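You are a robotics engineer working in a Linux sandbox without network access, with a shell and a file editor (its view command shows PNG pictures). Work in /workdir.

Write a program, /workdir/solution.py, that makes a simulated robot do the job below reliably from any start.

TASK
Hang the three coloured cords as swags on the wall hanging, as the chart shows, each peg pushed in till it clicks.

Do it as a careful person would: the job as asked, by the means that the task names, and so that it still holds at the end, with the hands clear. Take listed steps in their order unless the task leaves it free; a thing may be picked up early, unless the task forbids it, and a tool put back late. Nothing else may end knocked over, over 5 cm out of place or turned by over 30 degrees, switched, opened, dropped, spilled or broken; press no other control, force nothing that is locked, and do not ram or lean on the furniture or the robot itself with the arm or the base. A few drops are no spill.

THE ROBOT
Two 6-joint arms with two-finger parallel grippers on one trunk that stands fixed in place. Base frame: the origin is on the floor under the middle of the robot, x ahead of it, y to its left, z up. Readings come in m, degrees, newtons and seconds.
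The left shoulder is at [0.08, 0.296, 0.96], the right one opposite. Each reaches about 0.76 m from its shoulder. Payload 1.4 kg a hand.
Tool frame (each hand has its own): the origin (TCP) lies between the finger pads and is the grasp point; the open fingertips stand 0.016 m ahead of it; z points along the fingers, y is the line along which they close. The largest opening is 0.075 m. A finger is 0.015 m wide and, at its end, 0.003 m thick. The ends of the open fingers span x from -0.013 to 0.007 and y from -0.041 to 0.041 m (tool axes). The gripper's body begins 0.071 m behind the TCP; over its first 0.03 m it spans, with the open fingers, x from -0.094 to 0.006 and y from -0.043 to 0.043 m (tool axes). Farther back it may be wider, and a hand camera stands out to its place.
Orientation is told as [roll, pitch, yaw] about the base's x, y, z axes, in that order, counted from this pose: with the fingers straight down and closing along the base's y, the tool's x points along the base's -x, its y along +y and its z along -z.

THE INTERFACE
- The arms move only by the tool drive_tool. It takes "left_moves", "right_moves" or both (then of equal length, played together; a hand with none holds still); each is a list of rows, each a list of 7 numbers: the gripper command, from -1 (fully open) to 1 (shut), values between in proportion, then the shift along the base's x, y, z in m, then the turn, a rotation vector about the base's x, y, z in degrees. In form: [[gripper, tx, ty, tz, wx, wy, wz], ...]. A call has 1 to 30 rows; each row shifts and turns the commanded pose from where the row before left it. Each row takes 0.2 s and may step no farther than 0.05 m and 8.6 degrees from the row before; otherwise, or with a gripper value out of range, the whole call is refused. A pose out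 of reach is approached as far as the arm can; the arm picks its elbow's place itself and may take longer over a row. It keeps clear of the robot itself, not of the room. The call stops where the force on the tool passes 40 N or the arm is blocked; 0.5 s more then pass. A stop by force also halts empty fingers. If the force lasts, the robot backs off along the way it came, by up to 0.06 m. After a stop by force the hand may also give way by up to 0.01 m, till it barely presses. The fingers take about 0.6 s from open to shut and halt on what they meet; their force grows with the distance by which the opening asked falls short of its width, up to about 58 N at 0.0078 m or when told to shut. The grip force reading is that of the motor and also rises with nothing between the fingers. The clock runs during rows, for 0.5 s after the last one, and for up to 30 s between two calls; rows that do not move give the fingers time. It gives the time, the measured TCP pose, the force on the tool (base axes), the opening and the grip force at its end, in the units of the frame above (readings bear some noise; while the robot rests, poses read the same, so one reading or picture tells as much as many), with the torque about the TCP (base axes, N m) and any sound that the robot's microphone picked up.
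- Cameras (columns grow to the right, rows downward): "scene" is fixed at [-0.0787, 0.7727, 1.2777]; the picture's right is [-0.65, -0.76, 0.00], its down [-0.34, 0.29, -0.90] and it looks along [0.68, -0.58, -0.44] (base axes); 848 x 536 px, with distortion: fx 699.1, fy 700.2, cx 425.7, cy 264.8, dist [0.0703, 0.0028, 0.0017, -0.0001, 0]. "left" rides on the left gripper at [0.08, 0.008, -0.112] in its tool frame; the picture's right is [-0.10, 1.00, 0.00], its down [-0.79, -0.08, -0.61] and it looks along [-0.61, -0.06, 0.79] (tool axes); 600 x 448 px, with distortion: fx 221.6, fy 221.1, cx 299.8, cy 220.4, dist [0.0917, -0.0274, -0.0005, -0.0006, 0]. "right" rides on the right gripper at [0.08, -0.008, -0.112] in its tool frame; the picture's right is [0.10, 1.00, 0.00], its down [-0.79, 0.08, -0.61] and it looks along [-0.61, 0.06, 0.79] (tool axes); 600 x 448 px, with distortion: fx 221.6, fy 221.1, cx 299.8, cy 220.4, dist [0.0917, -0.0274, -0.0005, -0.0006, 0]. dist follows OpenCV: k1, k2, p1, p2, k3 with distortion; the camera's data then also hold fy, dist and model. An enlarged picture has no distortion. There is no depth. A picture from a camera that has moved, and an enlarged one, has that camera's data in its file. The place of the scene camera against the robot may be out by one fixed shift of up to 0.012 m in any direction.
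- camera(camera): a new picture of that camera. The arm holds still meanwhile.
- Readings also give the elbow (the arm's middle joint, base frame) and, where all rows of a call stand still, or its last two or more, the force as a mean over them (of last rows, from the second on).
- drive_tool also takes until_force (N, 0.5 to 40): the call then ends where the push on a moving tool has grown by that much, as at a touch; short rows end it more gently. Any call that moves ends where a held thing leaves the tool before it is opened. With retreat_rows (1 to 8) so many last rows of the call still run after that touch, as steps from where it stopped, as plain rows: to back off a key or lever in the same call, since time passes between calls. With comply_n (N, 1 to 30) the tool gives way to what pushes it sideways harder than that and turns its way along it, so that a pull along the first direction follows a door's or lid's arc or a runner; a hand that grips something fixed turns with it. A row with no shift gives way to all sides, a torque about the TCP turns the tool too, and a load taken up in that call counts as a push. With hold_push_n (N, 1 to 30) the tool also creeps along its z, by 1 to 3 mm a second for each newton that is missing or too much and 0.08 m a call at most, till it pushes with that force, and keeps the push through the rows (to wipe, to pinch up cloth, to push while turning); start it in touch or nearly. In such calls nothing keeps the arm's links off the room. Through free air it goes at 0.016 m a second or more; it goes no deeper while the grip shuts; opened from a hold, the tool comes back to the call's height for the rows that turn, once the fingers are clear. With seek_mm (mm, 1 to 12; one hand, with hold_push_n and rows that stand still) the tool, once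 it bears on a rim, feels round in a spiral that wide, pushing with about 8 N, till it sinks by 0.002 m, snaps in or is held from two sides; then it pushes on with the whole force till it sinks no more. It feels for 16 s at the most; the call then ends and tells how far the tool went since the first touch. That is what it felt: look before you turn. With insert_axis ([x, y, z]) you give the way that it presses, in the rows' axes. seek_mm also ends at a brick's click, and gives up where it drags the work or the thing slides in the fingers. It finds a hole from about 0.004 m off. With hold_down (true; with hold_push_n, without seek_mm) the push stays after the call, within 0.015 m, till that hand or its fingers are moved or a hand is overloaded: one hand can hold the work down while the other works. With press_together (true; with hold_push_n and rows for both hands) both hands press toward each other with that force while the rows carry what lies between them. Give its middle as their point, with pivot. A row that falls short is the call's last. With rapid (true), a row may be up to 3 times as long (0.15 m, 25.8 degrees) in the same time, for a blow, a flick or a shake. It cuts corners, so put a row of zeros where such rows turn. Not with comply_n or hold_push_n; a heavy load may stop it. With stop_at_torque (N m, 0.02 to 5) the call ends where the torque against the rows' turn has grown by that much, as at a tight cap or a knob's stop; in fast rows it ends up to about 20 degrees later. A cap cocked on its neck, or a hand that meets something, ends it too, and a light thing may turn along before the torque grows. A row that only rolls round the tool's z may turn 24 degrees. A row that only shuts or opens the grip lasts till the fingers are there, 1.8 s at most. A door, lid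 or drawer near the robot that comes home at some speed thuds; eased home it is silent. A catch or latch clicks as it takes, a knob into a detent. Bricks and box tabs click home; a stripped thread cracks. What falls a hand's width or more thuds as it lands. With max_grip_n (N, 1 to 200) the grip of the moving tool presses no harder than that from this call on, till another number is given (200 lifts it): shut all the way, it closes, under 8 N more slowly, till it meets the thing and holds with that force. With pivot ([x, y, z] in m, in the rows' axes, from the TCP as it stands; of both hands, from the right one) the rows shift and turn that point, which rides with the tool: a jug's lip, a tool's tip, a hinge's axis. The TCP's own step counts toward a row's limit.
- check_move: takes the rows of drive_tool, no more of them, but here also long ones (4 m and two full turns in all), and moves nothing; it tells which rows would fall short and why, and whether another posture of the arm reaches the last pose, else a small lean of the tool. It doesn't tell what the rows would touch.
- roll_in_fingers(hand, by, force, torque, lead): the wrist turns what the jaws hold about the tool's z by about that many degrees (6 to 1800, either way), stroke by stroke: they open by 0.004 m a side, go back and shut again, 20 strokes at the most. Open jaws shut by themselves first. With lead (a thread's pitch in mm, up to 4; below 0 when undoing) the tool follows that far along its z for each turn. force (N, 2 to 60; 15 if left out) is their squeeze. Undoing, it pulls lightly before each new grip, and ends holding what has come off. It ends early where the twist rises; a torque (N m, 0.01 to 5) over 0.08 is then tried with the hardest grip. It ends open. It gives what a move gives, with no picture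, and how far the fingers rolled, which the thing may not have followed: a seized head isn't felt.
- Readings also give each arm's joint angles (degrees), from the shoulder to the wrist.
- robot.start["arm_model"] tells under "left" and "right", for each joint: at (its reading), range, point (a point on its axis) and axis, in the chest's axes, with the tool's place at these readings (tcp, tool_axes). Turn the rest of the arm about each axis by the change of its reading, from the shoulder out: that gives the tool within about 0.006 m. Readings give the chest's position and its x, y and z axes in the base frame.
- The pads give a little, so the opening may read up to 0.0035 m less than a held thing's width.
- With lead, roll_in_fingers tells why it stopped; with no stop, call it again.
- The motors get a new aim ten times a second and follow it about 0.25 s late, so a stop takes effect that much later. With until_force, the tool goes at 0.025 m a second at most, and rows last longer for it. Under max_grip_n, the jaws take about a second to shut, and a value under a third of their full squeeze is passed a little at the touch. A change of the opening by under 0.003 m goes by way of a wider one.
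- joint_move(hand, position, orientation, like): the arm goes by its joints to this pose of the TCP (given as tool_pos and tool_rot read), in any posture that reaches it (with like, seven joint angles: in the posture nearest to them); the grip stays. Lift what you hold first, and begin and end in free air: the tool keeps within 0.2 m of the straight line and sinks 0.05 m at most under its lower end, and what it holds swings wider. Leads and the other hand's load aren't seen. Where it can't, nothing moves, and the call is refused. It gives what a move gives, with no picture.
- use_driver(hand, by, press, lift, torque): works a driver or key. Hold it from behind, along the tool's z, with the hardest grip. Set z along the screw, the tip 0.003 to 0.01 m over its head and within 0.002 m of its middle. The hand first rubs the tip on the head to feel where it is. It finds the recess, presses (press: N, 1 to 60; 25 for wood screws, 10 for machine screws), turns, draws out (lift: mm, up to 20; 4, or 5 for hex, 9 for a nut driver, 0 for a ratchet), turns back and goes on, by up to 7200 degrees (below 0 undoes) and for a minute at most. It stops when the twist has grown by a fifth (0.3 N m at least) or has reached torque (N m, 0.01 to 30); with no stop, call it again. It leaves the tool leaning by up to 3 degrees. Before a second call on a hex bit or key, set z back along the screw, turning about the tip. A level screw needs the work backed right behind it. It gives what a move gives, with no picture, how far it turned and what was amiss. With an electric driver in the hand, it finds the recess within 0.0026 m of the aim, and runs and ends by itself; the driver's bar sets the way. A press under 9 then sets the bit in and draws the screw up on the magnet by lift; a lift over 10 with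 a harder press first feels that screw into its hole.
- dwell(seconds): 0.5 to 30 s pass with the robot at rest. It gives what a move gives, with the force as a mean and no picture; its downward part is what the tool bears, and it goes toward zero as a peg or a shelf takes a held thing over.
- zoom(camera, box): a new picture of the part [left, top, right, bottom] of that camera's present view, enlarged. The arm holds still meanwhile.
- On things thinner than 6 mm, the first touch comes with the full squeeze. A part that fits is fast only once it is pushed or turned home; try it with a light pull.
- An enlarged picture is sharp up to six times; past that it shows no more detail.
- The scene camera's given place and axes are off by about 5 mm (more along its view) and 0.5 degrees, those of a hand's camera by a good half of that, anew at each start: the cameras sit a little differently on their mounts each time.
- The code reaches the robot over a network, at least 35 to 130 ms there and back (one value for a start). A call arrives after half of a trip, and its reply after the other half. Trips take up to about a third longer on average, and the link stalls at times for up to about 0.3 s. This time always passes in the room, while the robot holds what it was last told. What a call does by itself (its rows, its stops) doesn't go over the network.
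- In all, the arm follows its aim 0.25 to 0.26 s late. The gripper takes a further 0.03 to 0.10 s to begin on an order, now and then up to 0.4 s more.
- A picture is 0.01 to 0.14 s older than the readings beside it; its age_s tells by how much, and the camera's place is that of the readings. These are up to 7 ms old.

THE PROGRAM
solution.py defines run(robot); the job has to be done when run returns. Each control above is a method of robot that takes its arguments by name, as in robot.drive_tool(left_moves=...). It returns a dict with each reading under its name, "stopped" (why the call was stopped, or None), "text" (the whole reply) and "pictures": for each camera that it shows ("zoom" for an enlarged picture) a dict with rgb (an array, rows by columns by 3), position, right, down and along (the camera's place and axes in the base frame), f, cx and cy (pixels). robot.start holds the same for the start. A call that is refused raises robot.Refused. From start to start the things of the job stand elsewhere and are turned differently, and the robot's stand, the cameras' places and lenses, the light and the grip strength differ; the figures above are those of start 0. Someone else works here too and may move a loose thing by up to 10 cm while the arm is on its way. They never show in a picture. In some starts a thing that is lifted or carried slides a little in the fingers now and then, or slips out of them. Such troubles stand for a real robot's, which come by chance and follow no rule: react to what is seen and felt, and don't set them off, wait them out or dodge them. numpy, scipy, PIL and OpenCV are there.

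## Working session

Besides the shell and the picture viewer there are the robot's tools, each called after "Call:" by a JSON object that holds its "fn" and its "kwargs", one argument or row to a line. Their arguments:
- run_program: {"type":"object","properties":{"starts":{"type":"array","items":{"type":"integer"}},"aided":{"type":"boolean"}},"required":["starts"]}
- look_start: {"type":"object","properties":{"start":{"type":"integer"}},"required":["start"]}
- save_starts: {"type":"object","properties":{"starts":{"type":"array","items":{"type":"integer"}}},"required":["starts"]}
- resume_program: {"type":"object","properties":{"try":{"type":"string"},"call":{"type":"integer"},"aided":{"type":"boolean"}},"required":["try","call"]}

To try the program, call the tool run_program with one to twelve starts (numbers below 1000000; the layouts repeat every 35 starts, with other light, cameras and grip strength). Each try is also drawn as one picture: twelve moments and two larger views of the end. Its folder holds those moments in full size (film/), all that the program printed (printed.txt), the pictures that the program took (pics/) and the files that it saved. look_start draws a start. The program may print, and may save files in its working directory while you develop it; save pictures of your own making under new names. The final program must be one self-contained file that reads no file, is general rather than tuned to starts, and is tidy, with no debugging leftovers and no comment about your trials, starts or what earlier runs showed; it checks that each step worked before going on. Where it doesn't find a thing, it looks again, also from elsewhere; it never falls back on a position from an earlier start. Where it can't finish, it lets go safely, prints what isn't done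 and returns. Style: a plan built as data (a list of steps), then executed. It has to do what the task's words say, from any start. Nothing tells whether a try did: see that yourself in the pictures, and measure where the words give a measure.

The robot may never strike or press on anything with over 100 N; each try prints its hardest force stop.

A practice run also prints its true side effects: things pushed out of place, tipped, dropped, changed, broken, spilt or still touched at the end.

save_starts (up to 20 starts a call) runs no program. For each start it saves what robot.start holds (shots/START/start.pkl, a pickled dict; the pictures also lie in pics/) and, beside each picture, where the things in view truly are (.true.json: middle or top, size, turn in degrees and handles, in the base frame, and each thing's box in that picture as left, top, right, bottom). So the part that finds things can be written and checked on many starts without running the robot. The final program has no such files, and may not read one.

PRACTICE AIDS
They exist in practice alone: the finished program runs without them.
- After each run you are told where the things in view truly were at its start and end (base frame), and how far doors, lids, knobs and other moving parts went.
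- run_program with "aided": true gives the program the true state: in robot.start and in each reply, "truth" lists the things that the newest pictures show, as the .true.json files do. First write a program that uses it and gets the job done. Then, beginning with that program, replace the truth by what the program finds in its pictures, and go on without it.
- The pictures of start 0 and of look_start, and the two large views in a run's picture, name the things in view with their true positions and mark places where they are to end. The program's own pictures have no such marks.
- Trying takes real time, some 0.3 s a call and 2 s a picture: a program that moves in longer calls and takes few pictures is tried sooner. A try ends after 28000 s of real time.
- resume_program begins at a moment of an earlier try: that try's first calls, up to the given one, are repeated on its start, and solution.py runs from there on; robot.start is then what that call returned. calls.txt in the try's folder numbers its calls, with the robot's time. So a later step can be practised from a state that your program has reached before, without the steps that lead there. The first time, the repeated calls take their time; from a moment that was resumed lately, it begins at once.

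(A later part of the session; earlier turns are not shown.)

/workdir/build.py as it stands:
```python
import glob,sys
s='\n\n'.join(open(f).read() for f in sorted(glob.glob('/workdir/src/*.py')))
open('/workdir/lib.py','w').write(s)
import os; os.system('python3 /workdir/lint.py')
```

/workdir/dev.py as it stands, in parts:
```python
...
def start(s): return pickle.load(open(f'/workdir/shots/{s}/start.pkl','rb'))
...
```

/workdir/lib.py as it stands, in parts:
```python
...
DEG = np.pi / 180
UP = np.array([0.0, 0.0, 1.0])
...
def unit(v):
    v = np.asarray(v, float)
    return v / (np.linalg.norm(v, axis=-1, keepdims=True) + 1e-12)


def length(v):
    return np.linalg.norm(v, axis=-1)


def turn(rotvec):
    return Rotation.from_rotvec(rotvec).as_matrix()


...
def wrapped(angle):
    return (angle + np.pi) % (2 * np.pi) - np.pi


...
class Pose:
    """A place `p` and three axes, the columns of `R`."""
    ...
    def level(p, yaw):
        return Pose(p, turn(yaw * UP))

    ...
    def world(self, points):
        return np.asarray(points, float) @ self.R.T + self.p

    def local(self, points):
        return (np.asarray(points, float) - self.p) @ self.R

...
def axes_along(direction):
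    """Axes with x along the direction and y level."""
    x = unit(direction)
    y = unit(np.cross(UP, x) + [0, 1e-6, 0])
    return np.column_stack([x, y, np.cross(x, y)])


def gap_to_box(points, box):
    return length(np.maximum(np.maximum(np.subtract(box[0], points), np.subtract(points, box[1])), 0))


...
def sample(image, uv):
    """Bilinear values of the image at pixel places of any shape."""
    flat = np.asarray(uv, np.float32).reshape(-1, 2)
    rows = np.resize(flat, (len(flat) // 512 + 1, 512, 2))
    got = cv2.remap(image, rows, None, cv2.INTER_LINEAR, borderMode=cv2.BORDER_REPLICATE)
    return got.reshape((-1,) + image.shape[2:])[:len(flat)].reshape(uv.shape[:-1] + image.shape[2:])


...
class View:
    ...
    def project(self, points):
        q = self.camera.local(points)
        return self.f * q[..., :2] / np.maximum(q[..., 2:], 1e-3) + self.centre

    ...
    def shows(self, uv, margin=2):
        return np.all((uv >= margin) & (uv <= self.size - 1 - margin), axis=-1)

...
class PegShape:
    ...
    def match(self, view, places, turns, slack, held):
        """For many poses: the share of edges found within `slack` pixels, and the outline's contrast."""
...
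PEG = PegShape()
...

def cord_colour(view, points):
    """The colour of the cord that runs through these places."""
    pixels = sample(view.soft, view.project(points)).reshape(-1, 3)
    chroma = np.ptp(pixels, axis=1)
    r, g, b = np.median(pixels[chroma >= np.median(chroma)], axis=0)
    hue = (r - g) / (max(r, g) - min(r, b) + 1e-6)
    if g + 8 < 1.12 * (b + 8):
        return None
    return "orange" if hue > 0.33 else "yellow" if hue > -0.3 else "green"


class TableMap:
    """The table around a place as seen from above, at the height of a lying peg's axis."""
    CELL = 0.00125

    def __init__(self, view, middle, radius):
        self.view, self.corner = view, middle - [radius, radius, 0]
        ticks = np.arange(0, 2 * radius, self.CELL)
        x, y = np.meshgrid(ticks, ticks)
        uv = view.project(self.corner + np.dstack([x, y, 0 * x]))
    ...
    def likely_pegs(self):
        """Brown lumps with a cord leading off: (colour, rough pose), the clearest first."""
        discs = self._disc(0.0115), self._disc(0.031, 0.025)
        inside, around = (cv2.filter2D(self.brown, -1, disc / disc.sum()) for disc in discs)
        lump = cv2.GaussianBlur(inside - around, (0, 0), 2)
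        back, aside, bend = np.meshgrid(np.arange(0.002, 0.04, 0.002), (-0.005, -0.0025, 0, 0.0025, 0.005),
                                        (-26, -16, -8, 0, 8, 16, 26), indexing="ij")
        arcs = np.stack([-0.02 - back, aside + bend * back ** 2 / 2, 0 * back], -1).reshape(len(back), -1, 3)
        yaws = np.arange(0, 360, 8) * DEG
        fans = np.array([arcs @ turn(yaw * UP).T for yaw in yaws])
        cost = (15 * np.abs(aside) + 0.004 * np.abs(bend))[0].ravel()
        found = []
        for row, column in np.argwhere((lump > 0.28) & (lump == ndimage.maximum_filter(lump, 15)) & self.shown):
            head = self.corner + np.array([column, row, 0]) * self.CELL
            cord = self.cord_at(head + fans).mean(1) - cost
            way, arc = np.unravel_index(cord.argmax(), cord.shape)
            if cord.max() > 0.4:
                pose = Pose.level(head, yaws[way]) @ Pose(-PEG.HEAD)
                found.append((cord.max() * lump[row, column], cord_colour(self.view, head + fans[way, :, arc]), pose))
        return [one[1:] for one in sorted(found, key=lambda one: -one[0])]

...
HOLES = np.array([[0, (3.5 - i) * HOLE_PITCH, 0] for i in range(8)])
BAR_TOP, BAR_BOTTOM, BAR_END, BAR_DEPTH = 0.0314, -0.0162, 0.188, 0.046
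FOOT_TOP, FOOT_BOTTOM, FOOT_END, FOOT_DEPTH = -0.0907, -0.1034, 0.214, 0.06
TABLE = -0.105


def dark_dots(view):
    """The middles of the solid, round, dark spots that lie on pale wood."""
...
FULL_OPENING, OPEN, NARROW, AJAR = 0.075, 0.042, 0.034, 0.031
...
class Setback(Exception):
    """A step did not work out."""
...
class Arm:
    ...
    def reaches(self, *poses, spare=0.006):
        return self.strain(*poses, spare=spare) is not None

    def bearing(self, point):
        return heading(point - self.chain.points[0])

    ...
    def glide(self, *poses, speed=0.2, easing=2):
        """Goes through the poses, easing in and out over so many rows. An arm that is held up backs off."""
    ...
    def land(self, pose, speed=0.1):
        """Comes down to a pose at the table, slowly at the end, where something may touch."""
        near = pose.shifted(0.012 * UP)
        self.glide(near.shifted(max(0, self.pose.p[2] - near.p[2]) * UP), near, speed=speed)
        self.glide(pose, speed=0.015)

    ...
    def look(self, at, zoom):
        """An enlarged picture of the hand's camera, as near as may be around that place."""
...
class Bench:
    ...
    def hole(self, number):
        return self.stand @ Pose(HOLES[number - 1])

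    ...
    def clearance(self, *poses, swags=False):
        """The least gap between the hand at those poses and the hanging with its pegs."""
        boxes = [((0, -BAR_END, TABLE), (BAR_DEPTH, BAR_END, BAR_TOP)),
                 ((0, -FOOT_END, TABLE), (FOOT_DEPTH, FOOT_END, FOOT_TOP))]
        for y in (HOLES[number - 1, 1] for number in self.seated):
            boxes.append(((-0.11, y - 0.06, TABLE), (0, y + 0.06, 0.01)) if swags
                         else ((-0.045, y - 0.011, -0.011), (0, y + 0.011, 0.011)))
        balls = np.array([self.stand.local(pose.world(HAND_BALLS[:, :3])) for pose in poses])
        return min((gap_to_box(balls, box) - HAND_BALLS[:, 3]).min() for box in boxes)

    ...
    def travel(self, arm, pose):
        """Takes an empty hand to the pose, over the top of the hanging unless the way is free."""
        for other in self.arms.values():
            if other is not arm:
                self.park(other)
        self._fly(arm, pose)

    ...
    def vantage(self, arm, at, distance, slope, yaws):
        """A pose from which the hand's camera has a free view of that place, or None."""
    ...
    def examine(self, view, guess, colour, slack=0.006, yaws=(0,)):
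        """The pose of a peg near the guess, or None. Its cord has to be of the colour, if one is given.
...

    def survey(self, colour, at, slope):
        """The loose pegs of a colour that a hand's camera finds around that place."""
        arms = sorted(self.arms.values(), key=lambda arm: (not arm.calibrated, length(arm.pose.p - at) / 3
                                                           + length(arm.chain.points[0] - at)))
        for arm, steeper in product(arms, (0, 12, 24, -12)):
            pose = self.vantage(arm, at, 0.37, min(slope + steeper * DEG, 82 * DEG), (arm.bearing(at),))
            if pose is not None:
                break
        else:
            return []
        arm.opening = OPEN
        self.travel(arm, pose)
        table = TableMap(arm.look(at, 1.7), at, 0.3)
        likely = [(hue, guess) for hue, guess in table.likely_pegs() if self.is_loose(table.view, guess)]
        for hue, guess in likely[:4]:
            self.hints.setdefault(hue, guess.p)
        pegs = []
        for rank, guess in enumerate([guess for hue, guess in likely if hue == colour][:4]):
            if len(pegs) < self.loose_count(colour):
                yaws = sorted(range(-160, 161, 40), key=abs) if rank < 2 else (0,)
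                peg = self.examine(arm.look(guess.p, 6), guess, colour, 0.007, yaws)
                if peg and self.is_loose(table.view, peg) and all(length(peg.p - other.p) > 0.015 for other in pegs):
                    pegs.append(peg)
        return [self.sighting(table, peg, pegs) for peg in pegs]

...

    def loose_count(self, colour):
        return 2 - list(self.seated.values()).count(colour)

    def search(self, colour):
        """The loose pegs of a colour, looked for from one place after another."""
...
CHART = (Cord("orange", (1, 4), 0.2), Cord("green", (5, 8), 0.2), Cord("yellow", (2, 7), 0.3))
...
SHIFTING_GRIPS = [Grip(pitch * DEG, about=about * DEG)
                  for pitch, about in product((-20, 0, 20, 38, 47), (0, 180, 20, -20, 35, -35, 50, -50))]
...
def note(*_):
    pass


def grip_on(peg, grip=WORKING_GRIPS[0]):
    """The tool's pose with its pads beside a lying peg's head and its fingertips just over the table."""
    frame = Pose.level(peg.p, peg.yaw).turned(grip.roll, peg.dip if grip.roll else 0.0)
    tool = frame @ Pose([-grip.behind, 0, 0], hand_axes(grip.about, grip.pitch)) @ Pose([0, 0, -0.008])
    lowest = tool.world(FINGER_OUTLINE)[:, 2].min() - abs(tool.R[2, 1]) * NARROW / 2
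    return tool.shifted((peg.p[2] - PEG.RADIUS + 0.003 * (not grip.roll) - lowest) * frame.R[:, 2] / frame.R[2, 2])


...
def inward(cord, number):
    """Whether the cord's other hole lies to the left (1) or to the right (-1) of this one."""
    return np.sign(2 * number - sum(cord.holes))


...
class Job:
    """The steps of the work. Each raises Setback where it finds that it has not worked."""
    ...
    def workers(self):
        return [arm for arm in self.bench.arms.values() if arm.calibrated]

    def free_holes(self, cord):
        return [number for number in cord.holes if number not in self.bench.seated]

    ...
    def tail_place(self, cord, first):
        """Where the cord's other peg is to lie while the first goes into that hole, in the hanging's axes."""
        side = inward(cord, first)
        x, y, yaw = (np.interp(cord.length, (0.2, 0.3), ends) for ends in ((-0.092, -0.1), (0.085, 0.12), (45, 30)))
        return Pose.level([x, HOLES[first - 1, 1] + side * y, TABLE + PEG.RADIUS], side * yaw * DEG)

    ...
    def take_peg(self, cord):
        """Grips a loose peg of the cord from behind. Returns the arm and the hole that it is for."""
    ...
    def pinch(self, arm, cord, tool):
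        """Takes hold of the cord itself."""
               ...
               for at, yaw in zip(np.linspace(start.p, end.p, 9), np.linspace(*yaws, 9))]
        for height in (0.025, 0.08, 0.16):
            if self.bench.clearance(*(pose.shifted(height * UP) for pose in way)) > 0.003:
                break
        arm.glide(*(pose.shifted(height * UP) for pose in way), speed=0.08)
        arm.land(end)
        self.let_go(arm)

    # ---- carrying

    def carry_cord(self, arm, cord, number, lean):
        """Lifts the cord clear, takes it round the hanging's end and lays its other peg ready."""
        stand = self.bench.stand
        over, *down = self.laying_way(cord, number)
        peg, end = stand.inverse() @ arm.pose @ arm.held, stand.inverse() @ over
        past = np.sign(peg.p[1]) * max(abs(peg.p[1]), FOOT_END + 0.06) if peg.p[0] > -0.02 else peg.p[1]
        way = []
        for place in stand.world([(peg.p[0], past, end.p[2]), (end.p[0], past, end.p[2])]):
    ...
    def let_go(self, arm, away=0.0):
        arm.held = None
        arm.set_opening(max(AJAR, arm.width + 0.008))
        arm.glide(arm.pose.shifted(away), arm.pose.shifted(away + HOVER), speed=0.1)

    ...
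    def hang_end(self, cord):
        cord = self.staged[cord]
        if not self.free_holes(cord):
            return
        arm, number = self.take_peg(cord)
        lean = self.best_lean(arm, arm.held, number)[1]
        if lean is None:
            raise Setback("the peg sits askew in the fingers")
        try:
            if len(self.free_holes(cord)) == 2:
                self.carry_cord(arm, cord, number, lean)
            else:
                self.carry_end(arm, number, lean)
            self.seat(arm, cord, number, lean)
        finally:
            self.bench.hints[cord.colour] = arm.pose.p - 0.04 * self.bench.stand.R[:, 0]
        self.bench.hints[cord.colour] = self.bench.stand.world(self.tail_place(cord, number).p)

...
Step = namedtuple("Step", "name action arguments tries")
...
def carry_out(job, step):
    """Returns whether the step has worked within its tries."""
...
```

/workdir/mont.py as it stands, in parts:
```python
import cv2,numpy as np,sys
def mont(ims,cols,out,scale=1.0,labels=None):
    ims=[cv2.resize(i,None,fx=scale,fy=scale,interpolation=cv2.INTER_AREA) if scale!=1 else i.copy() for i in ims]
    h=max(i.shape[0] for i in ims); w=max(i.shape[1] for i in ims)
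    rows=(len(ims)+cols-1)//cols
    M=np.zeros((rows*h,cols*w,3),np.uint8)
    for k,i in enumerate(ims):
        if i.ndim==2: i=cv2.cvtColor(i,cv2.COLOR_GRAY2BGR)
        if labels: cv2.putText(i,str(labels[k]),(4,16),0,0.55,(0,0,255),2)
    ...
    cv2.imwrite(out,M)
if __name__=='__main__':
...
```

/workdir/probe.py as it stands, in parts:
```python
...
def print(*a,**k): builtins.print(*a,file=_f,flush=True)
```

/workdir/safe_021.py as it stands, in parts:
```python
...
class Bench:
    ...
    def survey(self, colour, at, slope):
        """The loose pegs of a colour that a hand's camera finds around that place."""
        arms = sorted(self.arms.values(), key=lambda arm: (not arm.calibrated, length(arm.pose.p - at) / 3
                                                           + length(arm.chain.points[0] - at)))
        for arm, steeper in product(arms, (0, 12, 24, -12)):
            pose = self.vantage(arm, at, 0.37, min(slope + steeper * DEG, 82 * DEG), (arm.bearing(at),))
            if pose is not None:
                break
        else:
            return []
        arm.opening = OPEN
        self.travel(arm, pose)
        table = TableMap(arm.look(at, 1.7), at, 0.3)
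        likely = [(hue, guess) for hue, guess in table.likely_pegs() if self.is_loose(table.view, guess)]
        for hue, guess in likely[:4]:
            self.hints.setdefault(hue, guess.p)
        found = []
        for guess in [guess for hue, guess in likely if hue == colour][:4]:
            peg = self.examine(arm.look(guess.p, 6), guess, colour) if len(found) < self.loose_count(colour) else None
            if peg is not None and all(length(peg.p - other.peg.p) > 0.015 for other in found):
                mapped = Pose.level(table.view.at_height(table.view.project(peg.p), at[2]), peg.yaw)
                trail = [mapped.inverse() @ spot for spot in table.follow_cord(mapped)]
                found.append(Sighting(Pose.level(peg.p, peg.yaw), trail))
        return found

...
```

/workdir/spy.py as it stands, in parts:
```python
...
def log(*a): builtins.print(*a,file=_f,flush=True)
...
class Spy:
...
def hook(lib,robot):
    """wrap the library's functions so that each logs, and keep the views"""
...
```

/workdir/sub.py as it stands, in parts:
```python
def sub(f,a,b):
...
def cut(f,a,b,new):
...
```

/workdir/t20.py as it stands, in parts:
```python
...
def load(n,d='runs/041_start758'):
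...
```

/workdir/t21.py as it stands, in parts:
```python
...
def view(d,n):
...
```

```bash
cd /workdir && cat > t22.py <<'E'
import pickle,numpy as np,collections
from lib import *
D=pickle.load(open('cands.pkl','rb'))
BOX=((0,-FOOT_END,TABLE),(FOOT_DEPTH,FOOT_END,FOOT_TOP)),((0, -BAR_END, TABLE), (BAR_DEPTH, BAR_END, BAR_TOP))
def hidden(stand,eye,p):
    pts=stand.local(np.linspace(eye,p,60)); return min(gap_to_box(pts,b).min() for b in BOX)<0.001
def loose(eye,p,heads):
    s=unit(p-eye); return all(length(np.cross(h-eye,s))>0.016 for h in heads)
for key,hid in (('old',0),('old',1),('new',0),('new',1)):
    ranks=collections.Counter(); yawerr=[]; miss=[]
    for d,n,stand,eye,T,F in D:
        seated=[stand.world(HOLES[np.argmin(length(stand.world(HOLES)-t['centre']))]+[-0.015,0,0]) for t in T if t['centre'][2]>0.81]
        C=[c for c in F[key] if c[0]>0.4 and loose(eye,c[3].p,seated)]
        C.sort(key=lambda c:(hid and hidden(stand,eye,c[3].p),-c[0]*c[1]))
        for t in T:
            if t['centre'][2]<0.75:
                col=t['name'].split()[0]; CC=[c for c in C if c[2]==col]
                isT=lambda c,t:length(c[3].p[:2]-t['centre'][:2])<0.03
                CC=[c for c in CC if isT(c,t) or not any(isT(c,u) for u in T if u['centre'][2]<0.75)]
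                r=[i for i,c in enumerate(CC) if isT(c,t)]
                ranks[min(r[0],5) if r else -1]+=1
                if r: yawerr.append(abs((CC[r[0]][3].yaw/DEG-t['yaw'])%180-90))
                if r and r[0]>=2: miss.append((d[5:-6],n,col[0],r[0]))
    print(key,hid,sorted(ranks.items()),np.percentile(yawerr,[50,90,97]).round(),miss[:8])
E
python3 t22.py
```

```text
old 0 [(-1, 2417), (0, 1385), (1, 32), (2, 13), (3, 3)] [ 4. 14. 62.] [('014_start5', 296, 'g', 2), ('014_start5', 334, 'g', 2), ('014_start5', 473, 'g', 2), ('014_start5', 508, 'g', 2), ('018_start47', 23, 'o', 3), ('019_start75', 299, 'g', 2), ('020_start47', 62, 'o', 2), ('022_start264', 23, 'o', 2)]
old 1 [(-1, 2417), (0, 1422), (1, 10), (2, 1)] [ 4. 14. 62.] [('018_start47', 23, 'o', 2)]
new 0 [(-1, 2414), (0, 1396), (1, 21), (2, 15), (3, 4)] [ 4. 11. 57.] [('014_start5', 296, 'g', 3), ('014_start5', 334, 'g', 2), ('018_start47', 23, 'o', 3), ('020_start47', 62, 'o', 2), ('022_start264', 23, 'o', 2), ('023_start75', 353, 'g', 2), ('023_start75', 418, 'g', 2), ('023_start75', 457, 'g', 2)]
new 1 [(-1, 2414), (0, 1425), (1, 9), (2, 2)] [ 4. 11. 57.] [('018_start47', 23, 'o', 2), ('032_start80', 73, 'o', 2)]
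```

```bash
cd /workdir && python3 - <<'E'
import glob,re,numpy as np,collections
R=collections.defaultdict(list)
for f in sorted(glob.glob('runs/0[234]*/log.txt')):
    run=f.split('/')[1]
    if int(run[:3])<22 or run[:3]=='040': continue
    st=int(re.search(r'start(\d+)',run).group(1)); step=None; sx=None
    for l in open(f):
        m=re.match(r'calibrated.*\(\[([-\d.]+),',l)
        if m: sx=float(m.group(1))
        if l.startswith('====='): step=l; first=True
        m=re.search(r' way \S+ \w+ (\d) \[([-\d.]+), ([-\d.]+), [-\d.]+\] (-?\d+)',l)
        if m and step and 'second' in step and first:
            first=False; R[step.split()[7]].append((round(float(m.group(2))),st%35,run[:3],sx and round(sx),int(m.group(4))))
for c,v in R.items():
    v.sort(key=lambda a:a[0]); print(c,len(v),np.percentile([a[0] for a in v],[10,50,90]),v[:9])
E
```

```text
orange 63 [-95.8 -84.  -74. ] [(-106, 7, '029', 460, -75), (-106, 29, '034', 463, -66), (-105, 21, '034', 466, -72), (-104, 14, '029', 469, 70), (-99, 17, '029', 465, -63), (-98, 10, '032', 320, 113), (-96, 24, '034', 515, -60), (-95, 5, '023', 472, -85), (-95, 20, '034', 523, -61)]
green 65 [-98. -89. -77.] [(-108, 10, '035', 319, -25), (-102, 18, '022', 450, 62), (-101, 19, '022', 469, 59), (-99, 13, '029', 464, 54), (-99, 10, '035', 318, -29), (-99, 10, '038', 321, -24), (-98, 24, '026', 516, 60), (-98, 10, '027', 317, -15), (-98, 10, '032', 320, -21)]
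yellow 62 [-123.6 -103.5  -89.2] [(-153, 14, '029', 469, -47), (-147, 32, '026', 452, 57), (-137, 10, '037', 320, 6), (-130, 29, '026', 463, 24), (-127, 24, '034', 515, -40), (-125, 10, '032', 320, 21), (-124, 23, '023', 450, 14), (-120, 10, '033', 320, 17), (-120, 27, '034', 520, -31)]
```

```bash
cd /workdir && for r in $(ls -d runs/029_start* runs/026_start* runs/023_start* runs/034_start* runs/035_start*| awk -F'start' '{m=$2%35; if(m==14||m==32||m==23||m==29||m==24) print}'); do echo $r $(grep -A12 "===== hang the second end of the yellow" $r/log.txt | grep -E "likely| way" | head -2 | cut -c1-70 | sed 's/likely.*//' | tr '\n' ' '); done
```

```text
runs/023_start373 228
runs/026_start409 223 224 325s way 0.0 left 7 [-105.7, -4.2, -92.9] -29 40
runs/026_start519 229 230 337s way inf left 2 [-130.1, -35.1, -91.5] 24 40
runs/026_start627 206 207 314s way 0.16 right 2 [-146.7, 43.6, -92.6] 57 40
runs/029_start714 227 228 357s way 0.01 left 7 [-153.2, 11.0, -92.0] -47 40
runs/034_start724 219 220 336s way 0.01 left 7 [-126.7, -3.2, -92.3] -40 40
runs/034_start729 252 253 371s way 0.1 left 2 [-106.9, -10.5, -92.1] 22 40
```

```bash
cd /workdir && python3 mont.py v/m.png 4 0.55 runs/023_start373/views/228.png runs/026_start519/views/229.png runs/026_start627/views/206.png runs/029_start714/views/227.png
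```

```text
(no output)
```

View /workdir/v/m.png

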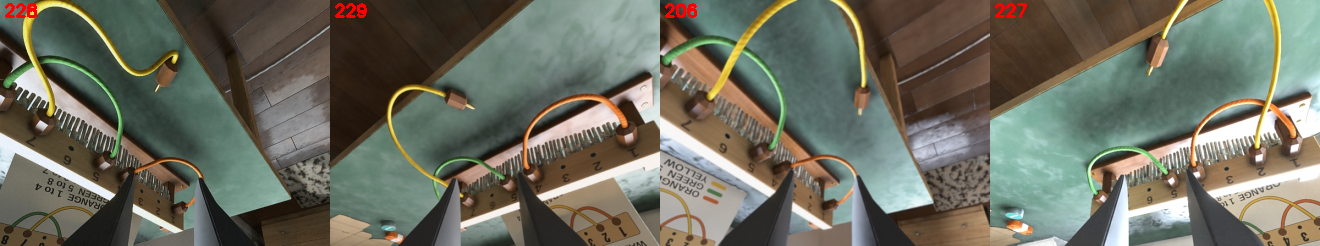

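```bash
cd /workdir && cat sub.py res.sh stub_fault.py; ls stub*; cat stub_res*.py 2>/dev/null | head -40; tail -n 3 runs/040_*/printed.txt | cut -c1-150
```

```text
def sub(f,a,b):
    f='/workdir/src/'+f+'.py' if '/' not in f and not f.endswith('.py') else f
    s=open(f).read(); assert s.count(a)==1,(f,a,s.count(a)); open(f,'w').write(s.replace(a,b))
def cut(f,a,b,new):
    f='/workdir/src/'+f+'.py'; s=open(f).read(); i=s.index(a); j=s.index(b,i) if b else len(s); open(f,'w').write(s[:i]+new+s[j:])
#!/bin/bash
sed "s#@STATE@#$1/state_$2.pkl#; s#@STEPS@#${3:-1}#" /workdir/stub_resume.py > /workdir/solution.py
import sys; sys.path.insert(0,'/workdir')
import lib, traceback, inspect
from spy import *
def run(robot):
    robot=Spy(robot); hook(lib,robot)
    rng=np.random.default_rng(int(np.asarray(robot.start['pictures']['left']['rgb']).sum()))
    # one slip for each cord: which of its four carrying moves, and how far along
    due={c.colour:(int(rng.integers(4)),rng.uniform(0.15,0.95)) for c in lib.CHART}; count={c.colour:0 for c in lib.CHART}
    send=lib.Arm.send
    def faulty(arm,aims,**k):
        fr=[f for f in inspect.stack(0)[:6] if f.function in('carry_cord','carry_end')]
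        if fr:
            c=fr[0].frame.f_back.f_locals['cord'].colour; n=count[c]; count[c]+=1
            if n==due[c][0]:
                send(arm,aims[:max(1,int(len(aims)*due[c][1]))]); arm.opening=0.03; send(arm,[arm.aim]*3); arm.opening=0; send(arm,[arm.aim])
                log('   !! SLIP',robot.n,c,n,round(due[c][1],2),mm(fr[0].frame.f_locals['self'].bench.stand.local(arm.pose.p)),arm.width)
                return f'slip {n} {due[c][1]:.2f}'
        return send(arm,aims,**k)
    lib.Arm.send=faulty
    try: lib.run(robot)
    except Exception: log('!! CRASH',traceback.format_exc()); print('CRASH')
stub_fault.py
stub_full.py
stub_resume.py
import sys; sys.path.insert(0,'/workdir')
import lib, traceback
from spy import *
lib.Arm.bumps=0
STATE,STEPS='@STATE@',@STEPS@
def run(robot):
    robot=Spy(robot); hook(lib,robot)
    class U(pickle.Unpickler):
        def persistent_load(self,i): return robot
    try:
        bench,name,staged=U(open('/workdir/runs/'+STATE,'rb')).load()
        B=lib.Bench; lib.Bench=lambda r:bench; job=lib.Job(robot); lib.Bench=B; job.staged=staged
        plan=lib.build_plan(job); i=[s.name for s in plan].index(name)
        for s in plan[i:i+STEPS]: print(s.name,lib.carry_out(job,s))
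    except Exception: log('!! CRASH',traceback.format_exc()); print('CRASH')
==> runs/040_start731/printed.txt <==
check the swags: the yellow peg is no longer where it was seen
check the swags: the yellow peg is no longer where it was seen
Not done: the yellow peg is not in hole 7

==> runs/040_start732/printed.txt <==
check the swags: no loose yellow peg is to be seen
check the swags: no loose yellow peg is to be seen
Not done: the yellow peg is not in hole 7

==> runs/040_start733/printed.txt <==
hang the first end of the green cord: the right arm cannot reach [ 0.65 -0.24  0.89]
hang the second end of the yellow cord: slip 3 0.37
All three swags hang, and every peg has clicked.

==> runs/040_start734/printed.txt <==
hang the first end of the green cord: slip 1 0.43
hang the first end of the yellow cord: slip 0 0.36
All three swags hang, and every peg has clicked.
```

```bash
cd /workdir && cat src/b_geom.py | sed -n 1,97p; grep -n "def \|^[A-Z_, ]* = " src/g_arm.py; grep -n "def land" -A16 src/g_arm.py
```

```text
# ---------------------------------------------------------------- geometry

def unit(v):
    v = np.asarray(v, float)
    return v / (np.linalg.norm(v, axis=-1, keepdims=True) + 1e-12)


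def length(v):
    return np.linalg.norm(v, axis=-1)


def turn(rotvec):
    return Rotation.from_rotvec(rotvec).as_matrix()


def turn_between(first, second):
    return Rotation.from_matrix(second @ first.T).as_rotvec()


def heading(v):
    return np.arctan2(v[1], v[0])


def wrapped(angle):
    return (angle + np.pi) % (2 * np.pi) - np.pi


def squared_up(axes):
    u, _, vt = np.linalg.svd(np.asarray(axes, float))
    return u @ vt


class Pose:
    """A place `p` and three axes, the columns of `R`."""

    def __init__(self, p, R=None):
        self.p = np.array(p, float)
        self.R = np.eye(3) if R is None else np.array(R, float)

    @staticmethod
    def level(p, yaw):
        return Pose(p, turn(yaw * UP))

    @property
    def yaw(self):
        return heading(self.R[:, 0])

    @property
    def dip(self):
        return -np.arcsin(np.clip(self.R[2, 0], -1, 1))

    def turned(self, roll=0.0, dip=0.0):
        """The pose with its x tipped down by `dip`, and then rolled about its x."""
        return Pose(self.p, self.R @ turn([0, dip, 0]) @ turn([roll, 0, 0]))

    def __matmul__(self, other):
        return Pose(self.world(other.p), self.R @ other.R)

    def inverse(self):
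        return Pose(-self.R.T @ self.p, self.R.T)

    def world(self, points):
        return np.asarray(points, float) @ self.R.T + self.p

    def local(self, points):
        return (np.asarray(points, float) - self.p) @ self.R

    def shifted(self, by):
        return Pose(self.p + by, self.R)

    def nudged(self, step):
        return Pose(self.p + step[:3], turn(step[3:]) @ self.R)

    def step_to(self, other):
        return np.r_[other.p - self.p, turn_between(self.R, other.R)]

    def line_to(self, other, count):
        return [self.nudged(self.step_to(other) * share) for share in np.linspace(0, 1, count)]


def spread(shift_axes, shifts, turn_axes, turns):
    """The doubt about a pose: each column is one standard deviation of a nudge."""
    doubt = np.zeros((6, 6))
    doubt[:3, :3] = shift_axes * np.asarray(shifts)
    doubt[3:, 3:] = turn_axes * np.asarray(turns)
    return doubt


def axes_along(direction):
    """Axes with x along the direction and y level."""
    x = unit(direction)
    y = unit(np.cross(UP, x) + [0, 1e-6, 0])
    return np.column_stack([x, y, np.cross(x, y)])


def gap_to_box(points, box):
    return length(np.maximum(np.maximum(np.subtract(box[0], points), np.subtract(points, box[1])), 0))
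3:FINGERS_DOWN = np.diag([-1.0, 1.0, -1.0])
4:FULL_OPENING, OPEN, NARROW, AJAR = 0.075, 0.042, 0.034, 0.031
5:SHOULDER_BEAM = ((-0.15, -0.405, 0.81), (0.16, 0.405, 0.865))
8:HAND_BALLS = 1e-3 * np.array(
19:def hand_axes(yaw, pitch):
27:    def __init__(self, model, chest):
36:    def state(self, joints):
47:    def pose(self, joints):
50:    def solve(self, pose, seed=None, spare=0.0):
71:    STIFFNESS = np.array([80.0, 80, 80, 11, 11, 11])
73:    def __init__(self, robot, side):
90:    def pose(self):
93:    def _read(self, reply):
102:    def _read_pose(self, pose):
107:    def joints_for(self, pose, seed=None):
115:    def strain(self, *poses, spare=0.006, girth=0.05):
138:    def reaches(self, *poses, spare=0.006):
141:    def bearing(self, point):
144:    def stance(self, bearing, height=0.1, pitch=40 * DEG):
148:    def drawn_in(self, pose):
156:    def send(self, aims, **options):
175:    def play(self, aims):
181:    def plan_glide(self, poses, speed=0.2):
195:    def glide(self, *poses, speed=0.2, easing=2):
205:    def land(self, pose, speed=0.1):
211:    def nudge(self, shift):
215:    def settle(self, pose, rounds=2):
221:    def press(self, pose, point, force, wiggle=0.0):
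233:    def set_opening(self, opening):
237:    def look(self, at, zoom):
205:    def land(self, pose, speed=0.1):
206-        """Comes down to a pose at the table, slowly at the end, where something may touch."""
207-        near = pose.shifted(0.012 * UP)
208-        self.glide(near.shifted(max(0, self.pose.p[2] - near.p[2]) * UP), near, speed=speed)
209-        self.glide(pose, speed=0.015)
210-
211-    def nudge(self, shift):
212-        aim = self.joints_for(self.chain.pose(self.aim + self.bias).shifted(shift))
213-        self.play([(self.aim + aim) / 2, aim, aim])
214-
215-    def settle(self, pose, rounds=2):
216-        """Works against the joints' friction till the tool is in place."""
217-        for _ in range(rounds):
218-            if length(pose.p - self.pose.p) > 0.0015:
219-                self.nudge(0.6 * np.clip(pose.p - self.pose.p, -0.006, 0.006))
220-
221-    def press(self, pose, point, force, wiggle=0.0):
```

```bash
cd /workdir && python3 - <<'E'
from sub import *
sub('d_peg','''                                        (-26, -16, -8, 0, 8, 16, 26), indexing="ij")
        arcs = np.stack([-0.02 - back, aside + bend * back ** 2 / 2, 0 * back], -1).reshape(len(back), -1, 3)
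''','''                                        (-60, -40, -26, -16, -8, 0, 8, 16, 26, 40, 60), indexing="ij")
        x, y = 0.002 * np.cumsum([np.cos(bend * back), np.sin(bend * back)], axis=1)
        arcs = np.stack([-0.02 - x, aside + y, 0 * back], -1).reshape(len(back), -1, 3)
''')
sub('h_bench','''        for hue, guess in likely[:4]:
''','''        likely.sort(key=lambda one: self.stand_hides(table.view, one[1].p))
        for hue, guess in likely[:4]:
''')
sub('h_bench','''        for rank, guess in enumerate([guess for hue, guess in likely if hue == colour][:4]):
            if len(pegs) < self.loose_count(colour):
                yaws = sorted(range(-160, 161, 40), key=abs) if rank < 2 else (0,)
                peg = self.examine(arm.look(guess.p, 6), guess, colour, 0.007, yaws)
''','''        for guess in [guess for hue, guess in likely if hue == colour][:4]:
            if len(pegs) < self.loose_count(colour):
                peg = self.examine(arm.look(guess.p, 6), guess, colour, 0.007, sorted(range(-160, 161, 40), key=abs))
''')
sub('h_bench','''        boxes = [((0, -BAR_END, TABLE), (BAR_DEPTH, BAR_END, BAR_TOP)),
                 ((0, -FOOT_END, TABLE), (FOOT_DEPTH, FOOT_END, FOOT_TOP))]
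''','''        boxes = list(STAND_BOXES)
''')
sub('e_stand','''TABLE = -0.105
''','''TABLE = -0.105
STAND_BOXES = (((0, -BAR_END, TABLE), (BAR_DEPTH, BAR_END, BAR_TOP)),
               ((0, -FOOT_END, TABLE), (FOOT_DEPTH, FOOT_END, FOOT_TOP)))
''')
sub('h_bench','''    def survey(self, colour, at, slope):''','''    def stand_hides(self, view, place):
        sight = self.stand.local(np.linspace(view.camera.p, place, 60))
        return any(gap_to_box(sight, box).min() < 0.001 for box in STAND_BOXES)

    def survey(self, colour, at, slope):''')
E
python3 build.py; python3 t20.py 2>&1 | python3 -c "
import sys,re
for l in sys.stdin: print(re.findall(r\"\('yellow'[^)]*\)\",l) or l[:40].strip())"; ls runs/040_start73[12]/state*; grep -E "=====|SLIP" runs/040_start73[12]/log.txt | grep yellow; python3 mont.py v/m.png 2 0.8 runs/040_start731/film/11* runs/040_start732/film/11*
```

```text
[ WARN:0@0.773] global loadsave.cpp:1063
255 true [0.33  0.038 0.731]
["('yellow', 478.0, 231.0, -96)", "('yellow', 336.0, 34.0, -48)", "('yellow', 497.0, 269.0, 0)", "('yellow', 297.0, 88.0, 168)", "('yellow', 512.0, -203.0, -80)", "('yellow', 536.0, 233.0, -104)"]
lump [0.697]
261 true [0.326 0.035 0.731]
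["('yellow', 333.0, 27.0, -48)", "('yellow', 534.0, 217.0, -16)", "('yellow', 296.0, 87.0, 160)", "('yellow', 511.0, -99.0, 80)", "('yellow', 517.0, 269.0, 176)"]
lump [0.663]
470 true [0.324 0.033 0.731]
["('yellow', 332.0, 29.0, -48)", "('yellow', 533.0, 222.0, -24)", "('yellow', 295.0, 87.0, 160)", "('yellow', 512.0, 275.0, 64)"]
lump [0.659]
runs/040_start731/state_112.pkl
runs/040_start731/state_175.pkl
runs/040_start731/state_20.pkl
runs/040_start731/state_214.pkl
runs/040_start731/state_254.pkl
runs/040_start731/state_338.pkl
runs/040_start731/state_431.pkl
runs/040_start731/state_78.pkl
runs/040_start732/state_130.pkl
runs/040_start732/state_191.pkl
runs/040_start732/state_20.pkl
runs/040_start732/state_227.pkl
runs/040_start732/state_303.pkl
runs/040_start732/state_444.pkl
runs/040_start732/state_587.pkl
runs/040_start732/state_78.pkl
runs/040_start731/log.txt:===== hang the first end of the yellow cord 214
runs/040_start731/log.txt:===== hang the second end of the yellow cord 254
runs/040_start731/log.txt:   !! SLIP 268 yellow 3 0.93 [-71.6, -111.1, 29.1] 0.0
runs/040_start732/log.txt:===== hang the first end of the yellow cord 227
runs/040_start732/log.txt:   !! SLIP 246 yellow 2 0.94 [-58.9, -106.6, 15.8] 0.0
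runs/040_start732/log.txt:===== hang the second end of the yellow cord 303
```

View /workdir/v/m.png

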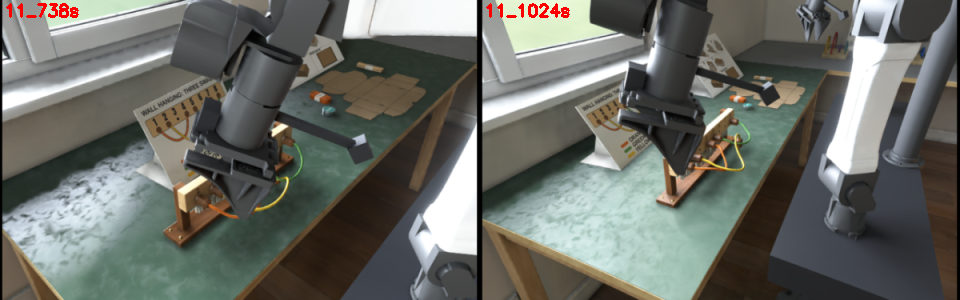

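```bash
cd /workdir && python3 - <<'E'
from sub import *
cut('d_peg','def cord_colour(view, points):','class TableMap','''HUES = {"orange": (0.33, np.inf), "yellow": (-0.3, 0.33), "green": (-np.inf, -0.3)}


def has_colour(rgb, colour):
    r, g, b = np.moveaxis(rgb, -1, 0)
    hue = (r - g) / (np.maximum(r, g) - np.minimum(r, b) + 1e-6)
    return (g + 8 >= 1.12 * (b + 8)) & (HUES[colour][0] < hue) & (hue <= HUES[colour][1])


def cord_colour(view, points):
    """The colour of the cord that runs through these places."""
    pixels = sample(view.soft, view.project(points)).reshape(-1, 3)
    chroma = np.ptp(pixels, axis=1)
    usual = np.median(pixels[chroma >= np.median(chroma)], axis=0)
    return next((colour for colour in HUES if has_colour(usual, colour)), None)


def cord_map(view, colour):
    """For each pixel, how near it is to the middle of a cord of that colour, from 0 to 1."""
    ridge = cv2.morphologyEx(view.tone[..., 1] - view.tone[..., 2], cv2.MORPH_TOPHAT, np.ones((15, 15), np.uint8))
    cord = ((ridge > 0.14) & has_colour(view.soft, colour)).astype(np.uint8)
    cord = cv2.morphologyEx(cord, cv2.MORPH_OPEN, np.ones((3, 3), np.uint8))
    outside, inside = (cv2.distanceTransform(part, cv2.DIST_L2, 3) for part in (1 - cord, cord))
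    return 1 / (1 + (np.maximum(outside - inside + 4, 0) / 6) ** 2)


def trace_cord(views, colour, peg, far, stride=0.005):
    """Poses along the cord that leaves a peg, followed through the air in pictures from several sides."""
    rng, maps = np.random.default_rng(0), [cord_map(view, colour) for view in views]

    def support(points):
        shown = np.sort([sample(one, view.project(points)) * view.shows(view.project(points))
                         for one, view in zip(maps, views)], axis=0)
        return (shown[-2] + shown.mean(0)) / 2

    trails = peg.world([(PEG.REAR + stride, 0, 0), (PEG.REAR, 0, 0)]) + 0.003 * rng.standard_normal((150, 1, 3))
    merits = np.zeros(len(trails))
    for _ in range(round(far / stride)):
        trails, merits = np.repeat(trails, 30, axis=0), np.repeat(merits, 30)
        before = unit(trails[:, -1] - trails[:, -2])
        onward = unit(before + 0.2 * rng.standard_normal(before.shape))
        trails = np.hstack([trails, (trails[:, -1] + stride * onward)[:, None]])
        merits = merits + support(trails[:, -1]) - length(onward - before) ** 2
        order = np.argsort(-merits)
        cells = np.rint(np.hstack([trails[:, -1] / 0.004, onward / 0.4]))[order]
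        kept = order[np.sort(np.unique(cells, axis=0, return_index=True)[1])[:200]]
        trails, merits = trails[kept], merits[kept]
    points = trails[0, :np.argmax(np.cumsum(support(trails[0]) - 0.5)) + 1]
    return [Pose(b, axes_along(c - a)) for a, b, c in zip(points, points[1:], points[2:])]


''')
sub('h_bench','''    def loose_count(self, colour):''','''    def follow_from(self, number, far, inward):
        """Poses along the cord that hangs from that hole, seen from several sides."""
        at = self.hole(number).world([-0.1, inward * far / 3, -0.04])
        views = []
        for arm, (aside, slope) in product(self.arms_near(at), ((-35, 55), (0, 76), (35, 55), (0, 42), (-18, 66),
                                                                (18, 66))):
            pose = self.vantage(arm, at, 0.32, slope * DEG, (arm.bearing(at) + aside * DEG,))
            if pose is not None and len(views) < 4:
                arm.opening = OPEN
                self.travel(arm, pose)
                views.append(arm.look(at, 1.6))
        if len(views) < 2:
            raise Setback(f"no hand gets a view of the {self.seated[number]} cord")
        return trace_cord(views, self.seated[number], self.hole(number) @ Pose([-PEG.SHOULDER, 0, 0]), far)

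    def loose_count(self, colour):''')
sub('h_bench','''    def survey(self, colour, at, slope):''','''    def arms_near(self, at):
        return sorted(self.arms.values(), key=lambda arm: (not arm.calibrated, length(arm.pose.p - at) / 3
                                                           + length(arm.chain.points[0] - at)))

    def survey(self, colour, at, slope):''')
sub('h_bench','''        arms = sorted(self.arms.values(), key=lambda arm: (not arm.calibrated, length(arm.pose.p - at) / 3
                                                           + length(arm.chain.points[0] - at)))
        for arm, steeper in product(arms, (0, 12, 24, -12)):''','''        for arm, steeper in product(self.arms_near(at), (0, 12, 24, -12)):''')
sub('i_job','''    # ---- carrying
''','''    def fetching_way(self, cord, first, trail, turned):
        """Poses of the trail's last spot that lift the peg beyond it over the swags and lay it on the table.

        `turned` is the share of the turn to its proper direction that the spot is given.
        """
        stand, side, spot = self.bench.stand, inward(cord, first), trail[-1]
        run = length(np.diff([on.p for on in trail], axis=0)).sum()
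        rest, tail = max(cord.length - run, 0.02), stand @ self.tail_place(cord, first)
        bend = side * 2.5 * rest / cord.length
        laid = tail.world([PEG.REAR, 0, 0.3 * rest] - rest * turn(bend / 2 * UP)[:, 0])
        across = stand.yaw + side * np.pi / 2
        yaw = spot.yaw + turned * (wrapped(tail.yaw + bend - across) - wrapped(spot.yaw - across))
        height = max(stand.p[2] + 0.7 * rest + 0.04, spot.p[2])
        corners = np.array([[*spot.p, spot.yaw], [*spot.p[:2], height, spot.yaw], [*laid[:2], height, yaw], [*laid, yaw]])
        way = []
        for *place, yaw in np.vstack([np.linspace(a, b, 6)[1:] for a, b in zip(corners, corners[1:])]):
            away = place - trail[0].p
            away[:2] *= min(1, np.sqrt(max((0.85 * run) ** 2 - away[2] ** 2, 0)) / length(away[:2]))
            way.append(Pose.level(trail[0].p + away, yaw))
        return [Pose.level(spot.p, spot.yaw)] + way

    def fetch_end(self, cord):
        """Takes a half-hung cord near its loose end, which may dangle anywhere, and lays that on the table."""
        first = sum(cord.holes) - self.free_holes(cord)[0]
        trail = self.bench.follow_from(first, cord.length, inward(cord, first))
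        note("trail", len(trail), *(self.bench.stand.local(on.p) for on in trail[::-8]))
        fetches = []
        for count, turned in product(range(len(trail) - 3, round(0.6 * cord.length / 0.005), -2), (1, 0.6, 0.2)):
            spots = self.fetching_way(cord, first, trail[:count], turned)
            cost = 0.15 * (len(trail) - count) + (trail[count - 1].dip / (35 * DEG)) ** 4 + 3 * (1 - turned)
            for arm, grip in product(self.workers(), SHIFTING_GRIPS):
                way = [grip_on(spot, grip) for spot in spots]
                effort = cost + self.effort(arm, way[0]) + 3 * np.sin(grip.about) ** 2
                if np.isfinite(effort):
                    fetches.append((effort + self.effort(arm, way[-1]), arm, way))
        for effort, arm, way in sorted(fetches, key=lambda fetch: fetch[0]):
            if np.isfinite(effort) and self.bench.clearance(*way) > 0.005 and arm.reaches(*way):
                note("fetch", round(effort, 2), arm.side, *(self.bench.stand.local(pose.p) for pose in way[::5]), round(way[0].yaw / DEG), round(way[-1].yaw / DEG))
                self.pinch(arm, cord, way[0])
                arm.glide(*way[1:-1], speed=0.06)
                arm.land(way[-1])
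                self.let_go(arm)
                self.bench.hints[cord.colour] = self.bench.stand.world(self.tail_place(cord, first).p)
                return
        raise Setback(f"the {cord.colour} cord hangs where no hand gets at it")

    # ---- carrying
''')
sub('i_job','''        arm, number = self.take_peg(cord)
        lean''','''        if len(self.free_holes(cord)) == 1 and self.tried[cord] >= 2:
            del self.tried[cord]
            self.fetch_end(cord)
        self.tried[cord] += 1
        arm, number = self.take_peg(cord)
        del self.tried[cord]
        lean''')
E
python3 build.py; sed -n 113,140p src/g_arm.py; sed -n 181,204p src/g_arm.py
cat > stub_resume2.py <<'E'
import sys; sys.path.insert(0,'/workdir')
import lib, traceback
from spy import *
STATE='@STATE@'
def run(robot):
    robot=Spy(robot); hook(lib,robot)
    class U(pickle.Unpickler):
        def persistent_load(self,i): return robot
    try:
        bench,name,staged=U(open('/workdir/runs/'+STATE,'rb')).load()
        B=lib.Bench; lib.Bench=lambda r:bench; job=lib.Job(robot); lib.Bench=B; job.staged=staged
        job.tried[lib.CHART[2]]=2
        print(lib.carry_out(job,lib.Step('hang the second end of the yellow cord',job.hang_end,(lib.CHART[2],),1)))
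    except Exception: log('!! CRASH',traceback.format_exc()); print('CRASH')
E
sed "s#@STATE@#040_start731/state_338.pkl#" stub_resume2.py > solution.py; grep -n -- "^-- " runs/040_start731/log.txt | tail -3
```

```text
        return true - self.bias

    def strain(self, *poses, spare=0.006, girth=0.05):
        """How near the poses bring the wrist to its limits (0 to 1), or None if one cannot be taken.

        The hand has to stay clear of the trunk and the other shoulder, and `girth` from its upper arm's axis.
        """
        worst = 0.0
        for pose in poses:
            if length(pose.world([-0.044, 0, -0.166]) - self.chain.points[1]) > self.chain.span + 0.1:
                return None
            joints = self.chain.solve(pose, spare=spare)
            if joints is None:
                return None
            as_read, _, (foot, shoulder, elbow, *_) = self.chain.state(joints - self.bias)
            own = np.r_[np.linspace(foot, shoulder, 3), np.linspace(shoulder, elbow, 8)]
            balls = as_read.world(HAND_BALLS[:, :3])
            gaps = (length(balls[:, None] - own).min(1) - girth, gap_to_box(balls, SHOULDER_BEAM) - 0.015,
                    length(balls[:, :2] - foot[:2] * [1, -1]) - 0.12)
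            if (np.array(gaps) < HAND_BALLS[:, 3]).any():
                return None
            share = np.abs(2 * joints - self.chain.high - self.chain.low) / (self.chain.high - self.chain.low)
            worst = max(worst, share[4:].max())
        return worst

    def reaches(self, *poses, spare=0.006):
        return self.strain(*poses, spare=spare) is not None

    def plan_glide(self, poses, speed=0.2):
        """Joint aims, one a row, along straight lines through the poses."""
        way = [self.chain.pose(self.aim + self.bias), *poses]
        steps = [a.step_to(b) for a, b in zip(way, way[1:])]
        rows = np.array([max(length(s[:3]), 0.29 * length(s[3:])) / (0.2 * speed) for s in steps]) + 1e-6
        ends = np.cumsum(rows)
        aims = [self.aim]
        for at in np.linspace(0, ends[-1], int(np.ceil(ends[-1])) + 1)[1:]:
            leg = min(int(np.searchsorted(ends, at)), len(steps) - 1)
            aims.append(self.joints_for(way[leg].nudged(steps[leg] * (1 - (ends[leg] - at) / rows[leg])), aims[-1]))
            if np.abs(aims[-1] - aims[-2]).max() > 45 * DEG:
                raise Setback(f"the {self.side} arm cannot follow that way")
        return aims[1:]

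    def glide(self, *poses, speed=0.2, easing=2):
        """Goes through the poses, easing in and out over so many rows. An arm that is held up backs off."""
        aims = self.plan_glide(poses, speed)
        aims = np.array([self.aim] * (easing - 1) + aims + aims[-1:] * easing)
        self.play([aims[i:i + easing].mean(0) for i in range(len(aims) - easing + 1)])
        if length(self.pose.p - poses[-1].p) > 0.025:
            note("short", self.pose.p - poses[-1].p, np.degrees(self.joints) / 1000, np.degrees(self.aim) / 1000, self.force / 1000)
            self.send([self.joints.copy(), *aims[np.argmin(length(aims - self.joints))::-1][:12]])
            raise Setback(f"the {self.side} arm fell short of {np.round(poses[-1].p, 2)}")

178:-- finish the yellow cord 338
214:-- check the swags 431
235:-- clear the hands 458
```

Call:
{"fn": "resume_program", "kwargs": {
  "try": "040_start731",
  "call": 338,
  "aided": true
}}

```text
start 731: the program ran to its end; ended at 713 s after 90 calls; force stops 0; side effects: none; picture: runs/042_start731/film.png
truly, at the start (base frame, m): orange swag cord middle [0.405, 0.405, 0.725]; orange cord peg middle [0.477, 0.444, 0.73], turned -92.0 degrees; orange cord peg middle [0.474, 0.36, 0.73], turned -92.0 degrees; green swag cord middle [0.574, -0.07, 0.725]; green cord peg middle [0.652, -0.045, 0.73], turned -104.0 degrees; green cord peg middle [0.632, -0.127, 0.73], turned -104.0 degrees; yellow swag cord middle [0.409, -0.123, 0.724]; yellow cord peg middle [0.442, -0.017, 0.73], turned -55.0 degrees; yellow cord peg middle [0.52, -0.128, 0.73], turned -55.0 degrees; brown kit mailer left front ear middle [0.423, -0.466, 0.721], turned to -0.0 degrees (shut 90.0, open 0.0); brown kit mailer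 left inner wall middle [0.505, -0.393, 0.721], turned to 0.0 degrees (shut 90.0, open 0.0); brown kit mailer left wall top middle [0.505, -0.425, 0.721], turned to 0.0 degrees (shut 90.0, open 0.0); brown kit mailer left outer wall middle [0.505, -0.457, 0.721], turned to -0.0 degrees (shut 90.0, open 0.0); brown kit mailer front wall middle [0.422, -0.58, 0.721], turned to 0.0 degrees (shut 90.0, open 0.0); brown kit mailer middle [0.505, -0.58, 0.721], turned -90.0 degrees; bead tin middle [0.585, -0.31, 0.73], turned -90.0 degrees
truly, at the end (base frame, m): orange swag cord middle [0.445, 0.297, 0.808]; orange cord peg middle [0.507, 0.364, 0.825], turned -90.0 degrees; orange cord peg middle [0.507, 0.232, 0.825], turned -90.0 degrees; green swag cord middle [0.446, 0.12, 0.808]; green cord peg middle [0.507, 0.188, 0.825], turned -90.0 degrees; green cord peg middle [0.507, 0.056, 0.825], turned -90.0 degrees; yellow swag cord middle [0.436, 0.212, 0.808]; yellow cord peg middle [0.507, 0.32, 0.825], turned -90.0 degrees; yellow cord peg middle [0.507, 0.1, 0.825], turned -90.0 degrees; swag chart middle [0.756, 0.162, 0.822], turned -84.0 degrees; brown kit mailer left front ear middle [0.423, -0.466, 0.721], turned to -0.0 degrees (shut 90.0, open 0.0); brown kit mailer front wall middle [0.422, -0.58, 0.721], turned to 0.0 degrees (shut 90.0, open 0.0); brown kit mailer left outer wall middle [0.505, -0.457, 0.721], turned to -0.0 degrees (shut 90.0, open 0.0); brown kit mailer left wall top middle [0.505, -0.425, 0.721], turned to 0.0 degrees (shut 90.0, open 0.0); brown kit mailer left inner wall middle [0.505, -0.393, 0.721], turned to 0.0 degrees (shut 90.0, open 0.0); brown kit mailer middle [0.505, -0.58, 0.721], turned -90.0 degrees
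truly, parts that move: brown kit mailer left front ear turns from 90 (shut) to 0 (open) degrees: -0 at the start, -0 to -0 on the way, -0 at the end; brown kit mailer left inner wall turns from 90 (shut) to 0 (open) degrees: 0 at the start, 0 to 0 on the way, 0 at the end; brown kit mailer left wall top turns from 90 (shut) to 0 (open) degrees: 0 at the start, 0 to 0 on the way, 0 at the end; brown kit mailer left outer wall turns from 90 (shut) to 0 (open) degrees: -0 at the start, -0 to -0 on the way, -0 at the end; brown kit mailer front wall turns from 90 (shut) to 0 (open) degrees: 0 at the start, 0 to 0 on the way, 0 at the end; brown kit mailer right front ear turns from 90 (shut) to 0 (open) degrees: -0 at the start, -0 to -0 on the way, -0 at the end; brown kit mailer left back ear turns from 90 (shut) to 0 (open) degrees: 0 at the start, 0 to 0 on the way, 0 at the end
True
```

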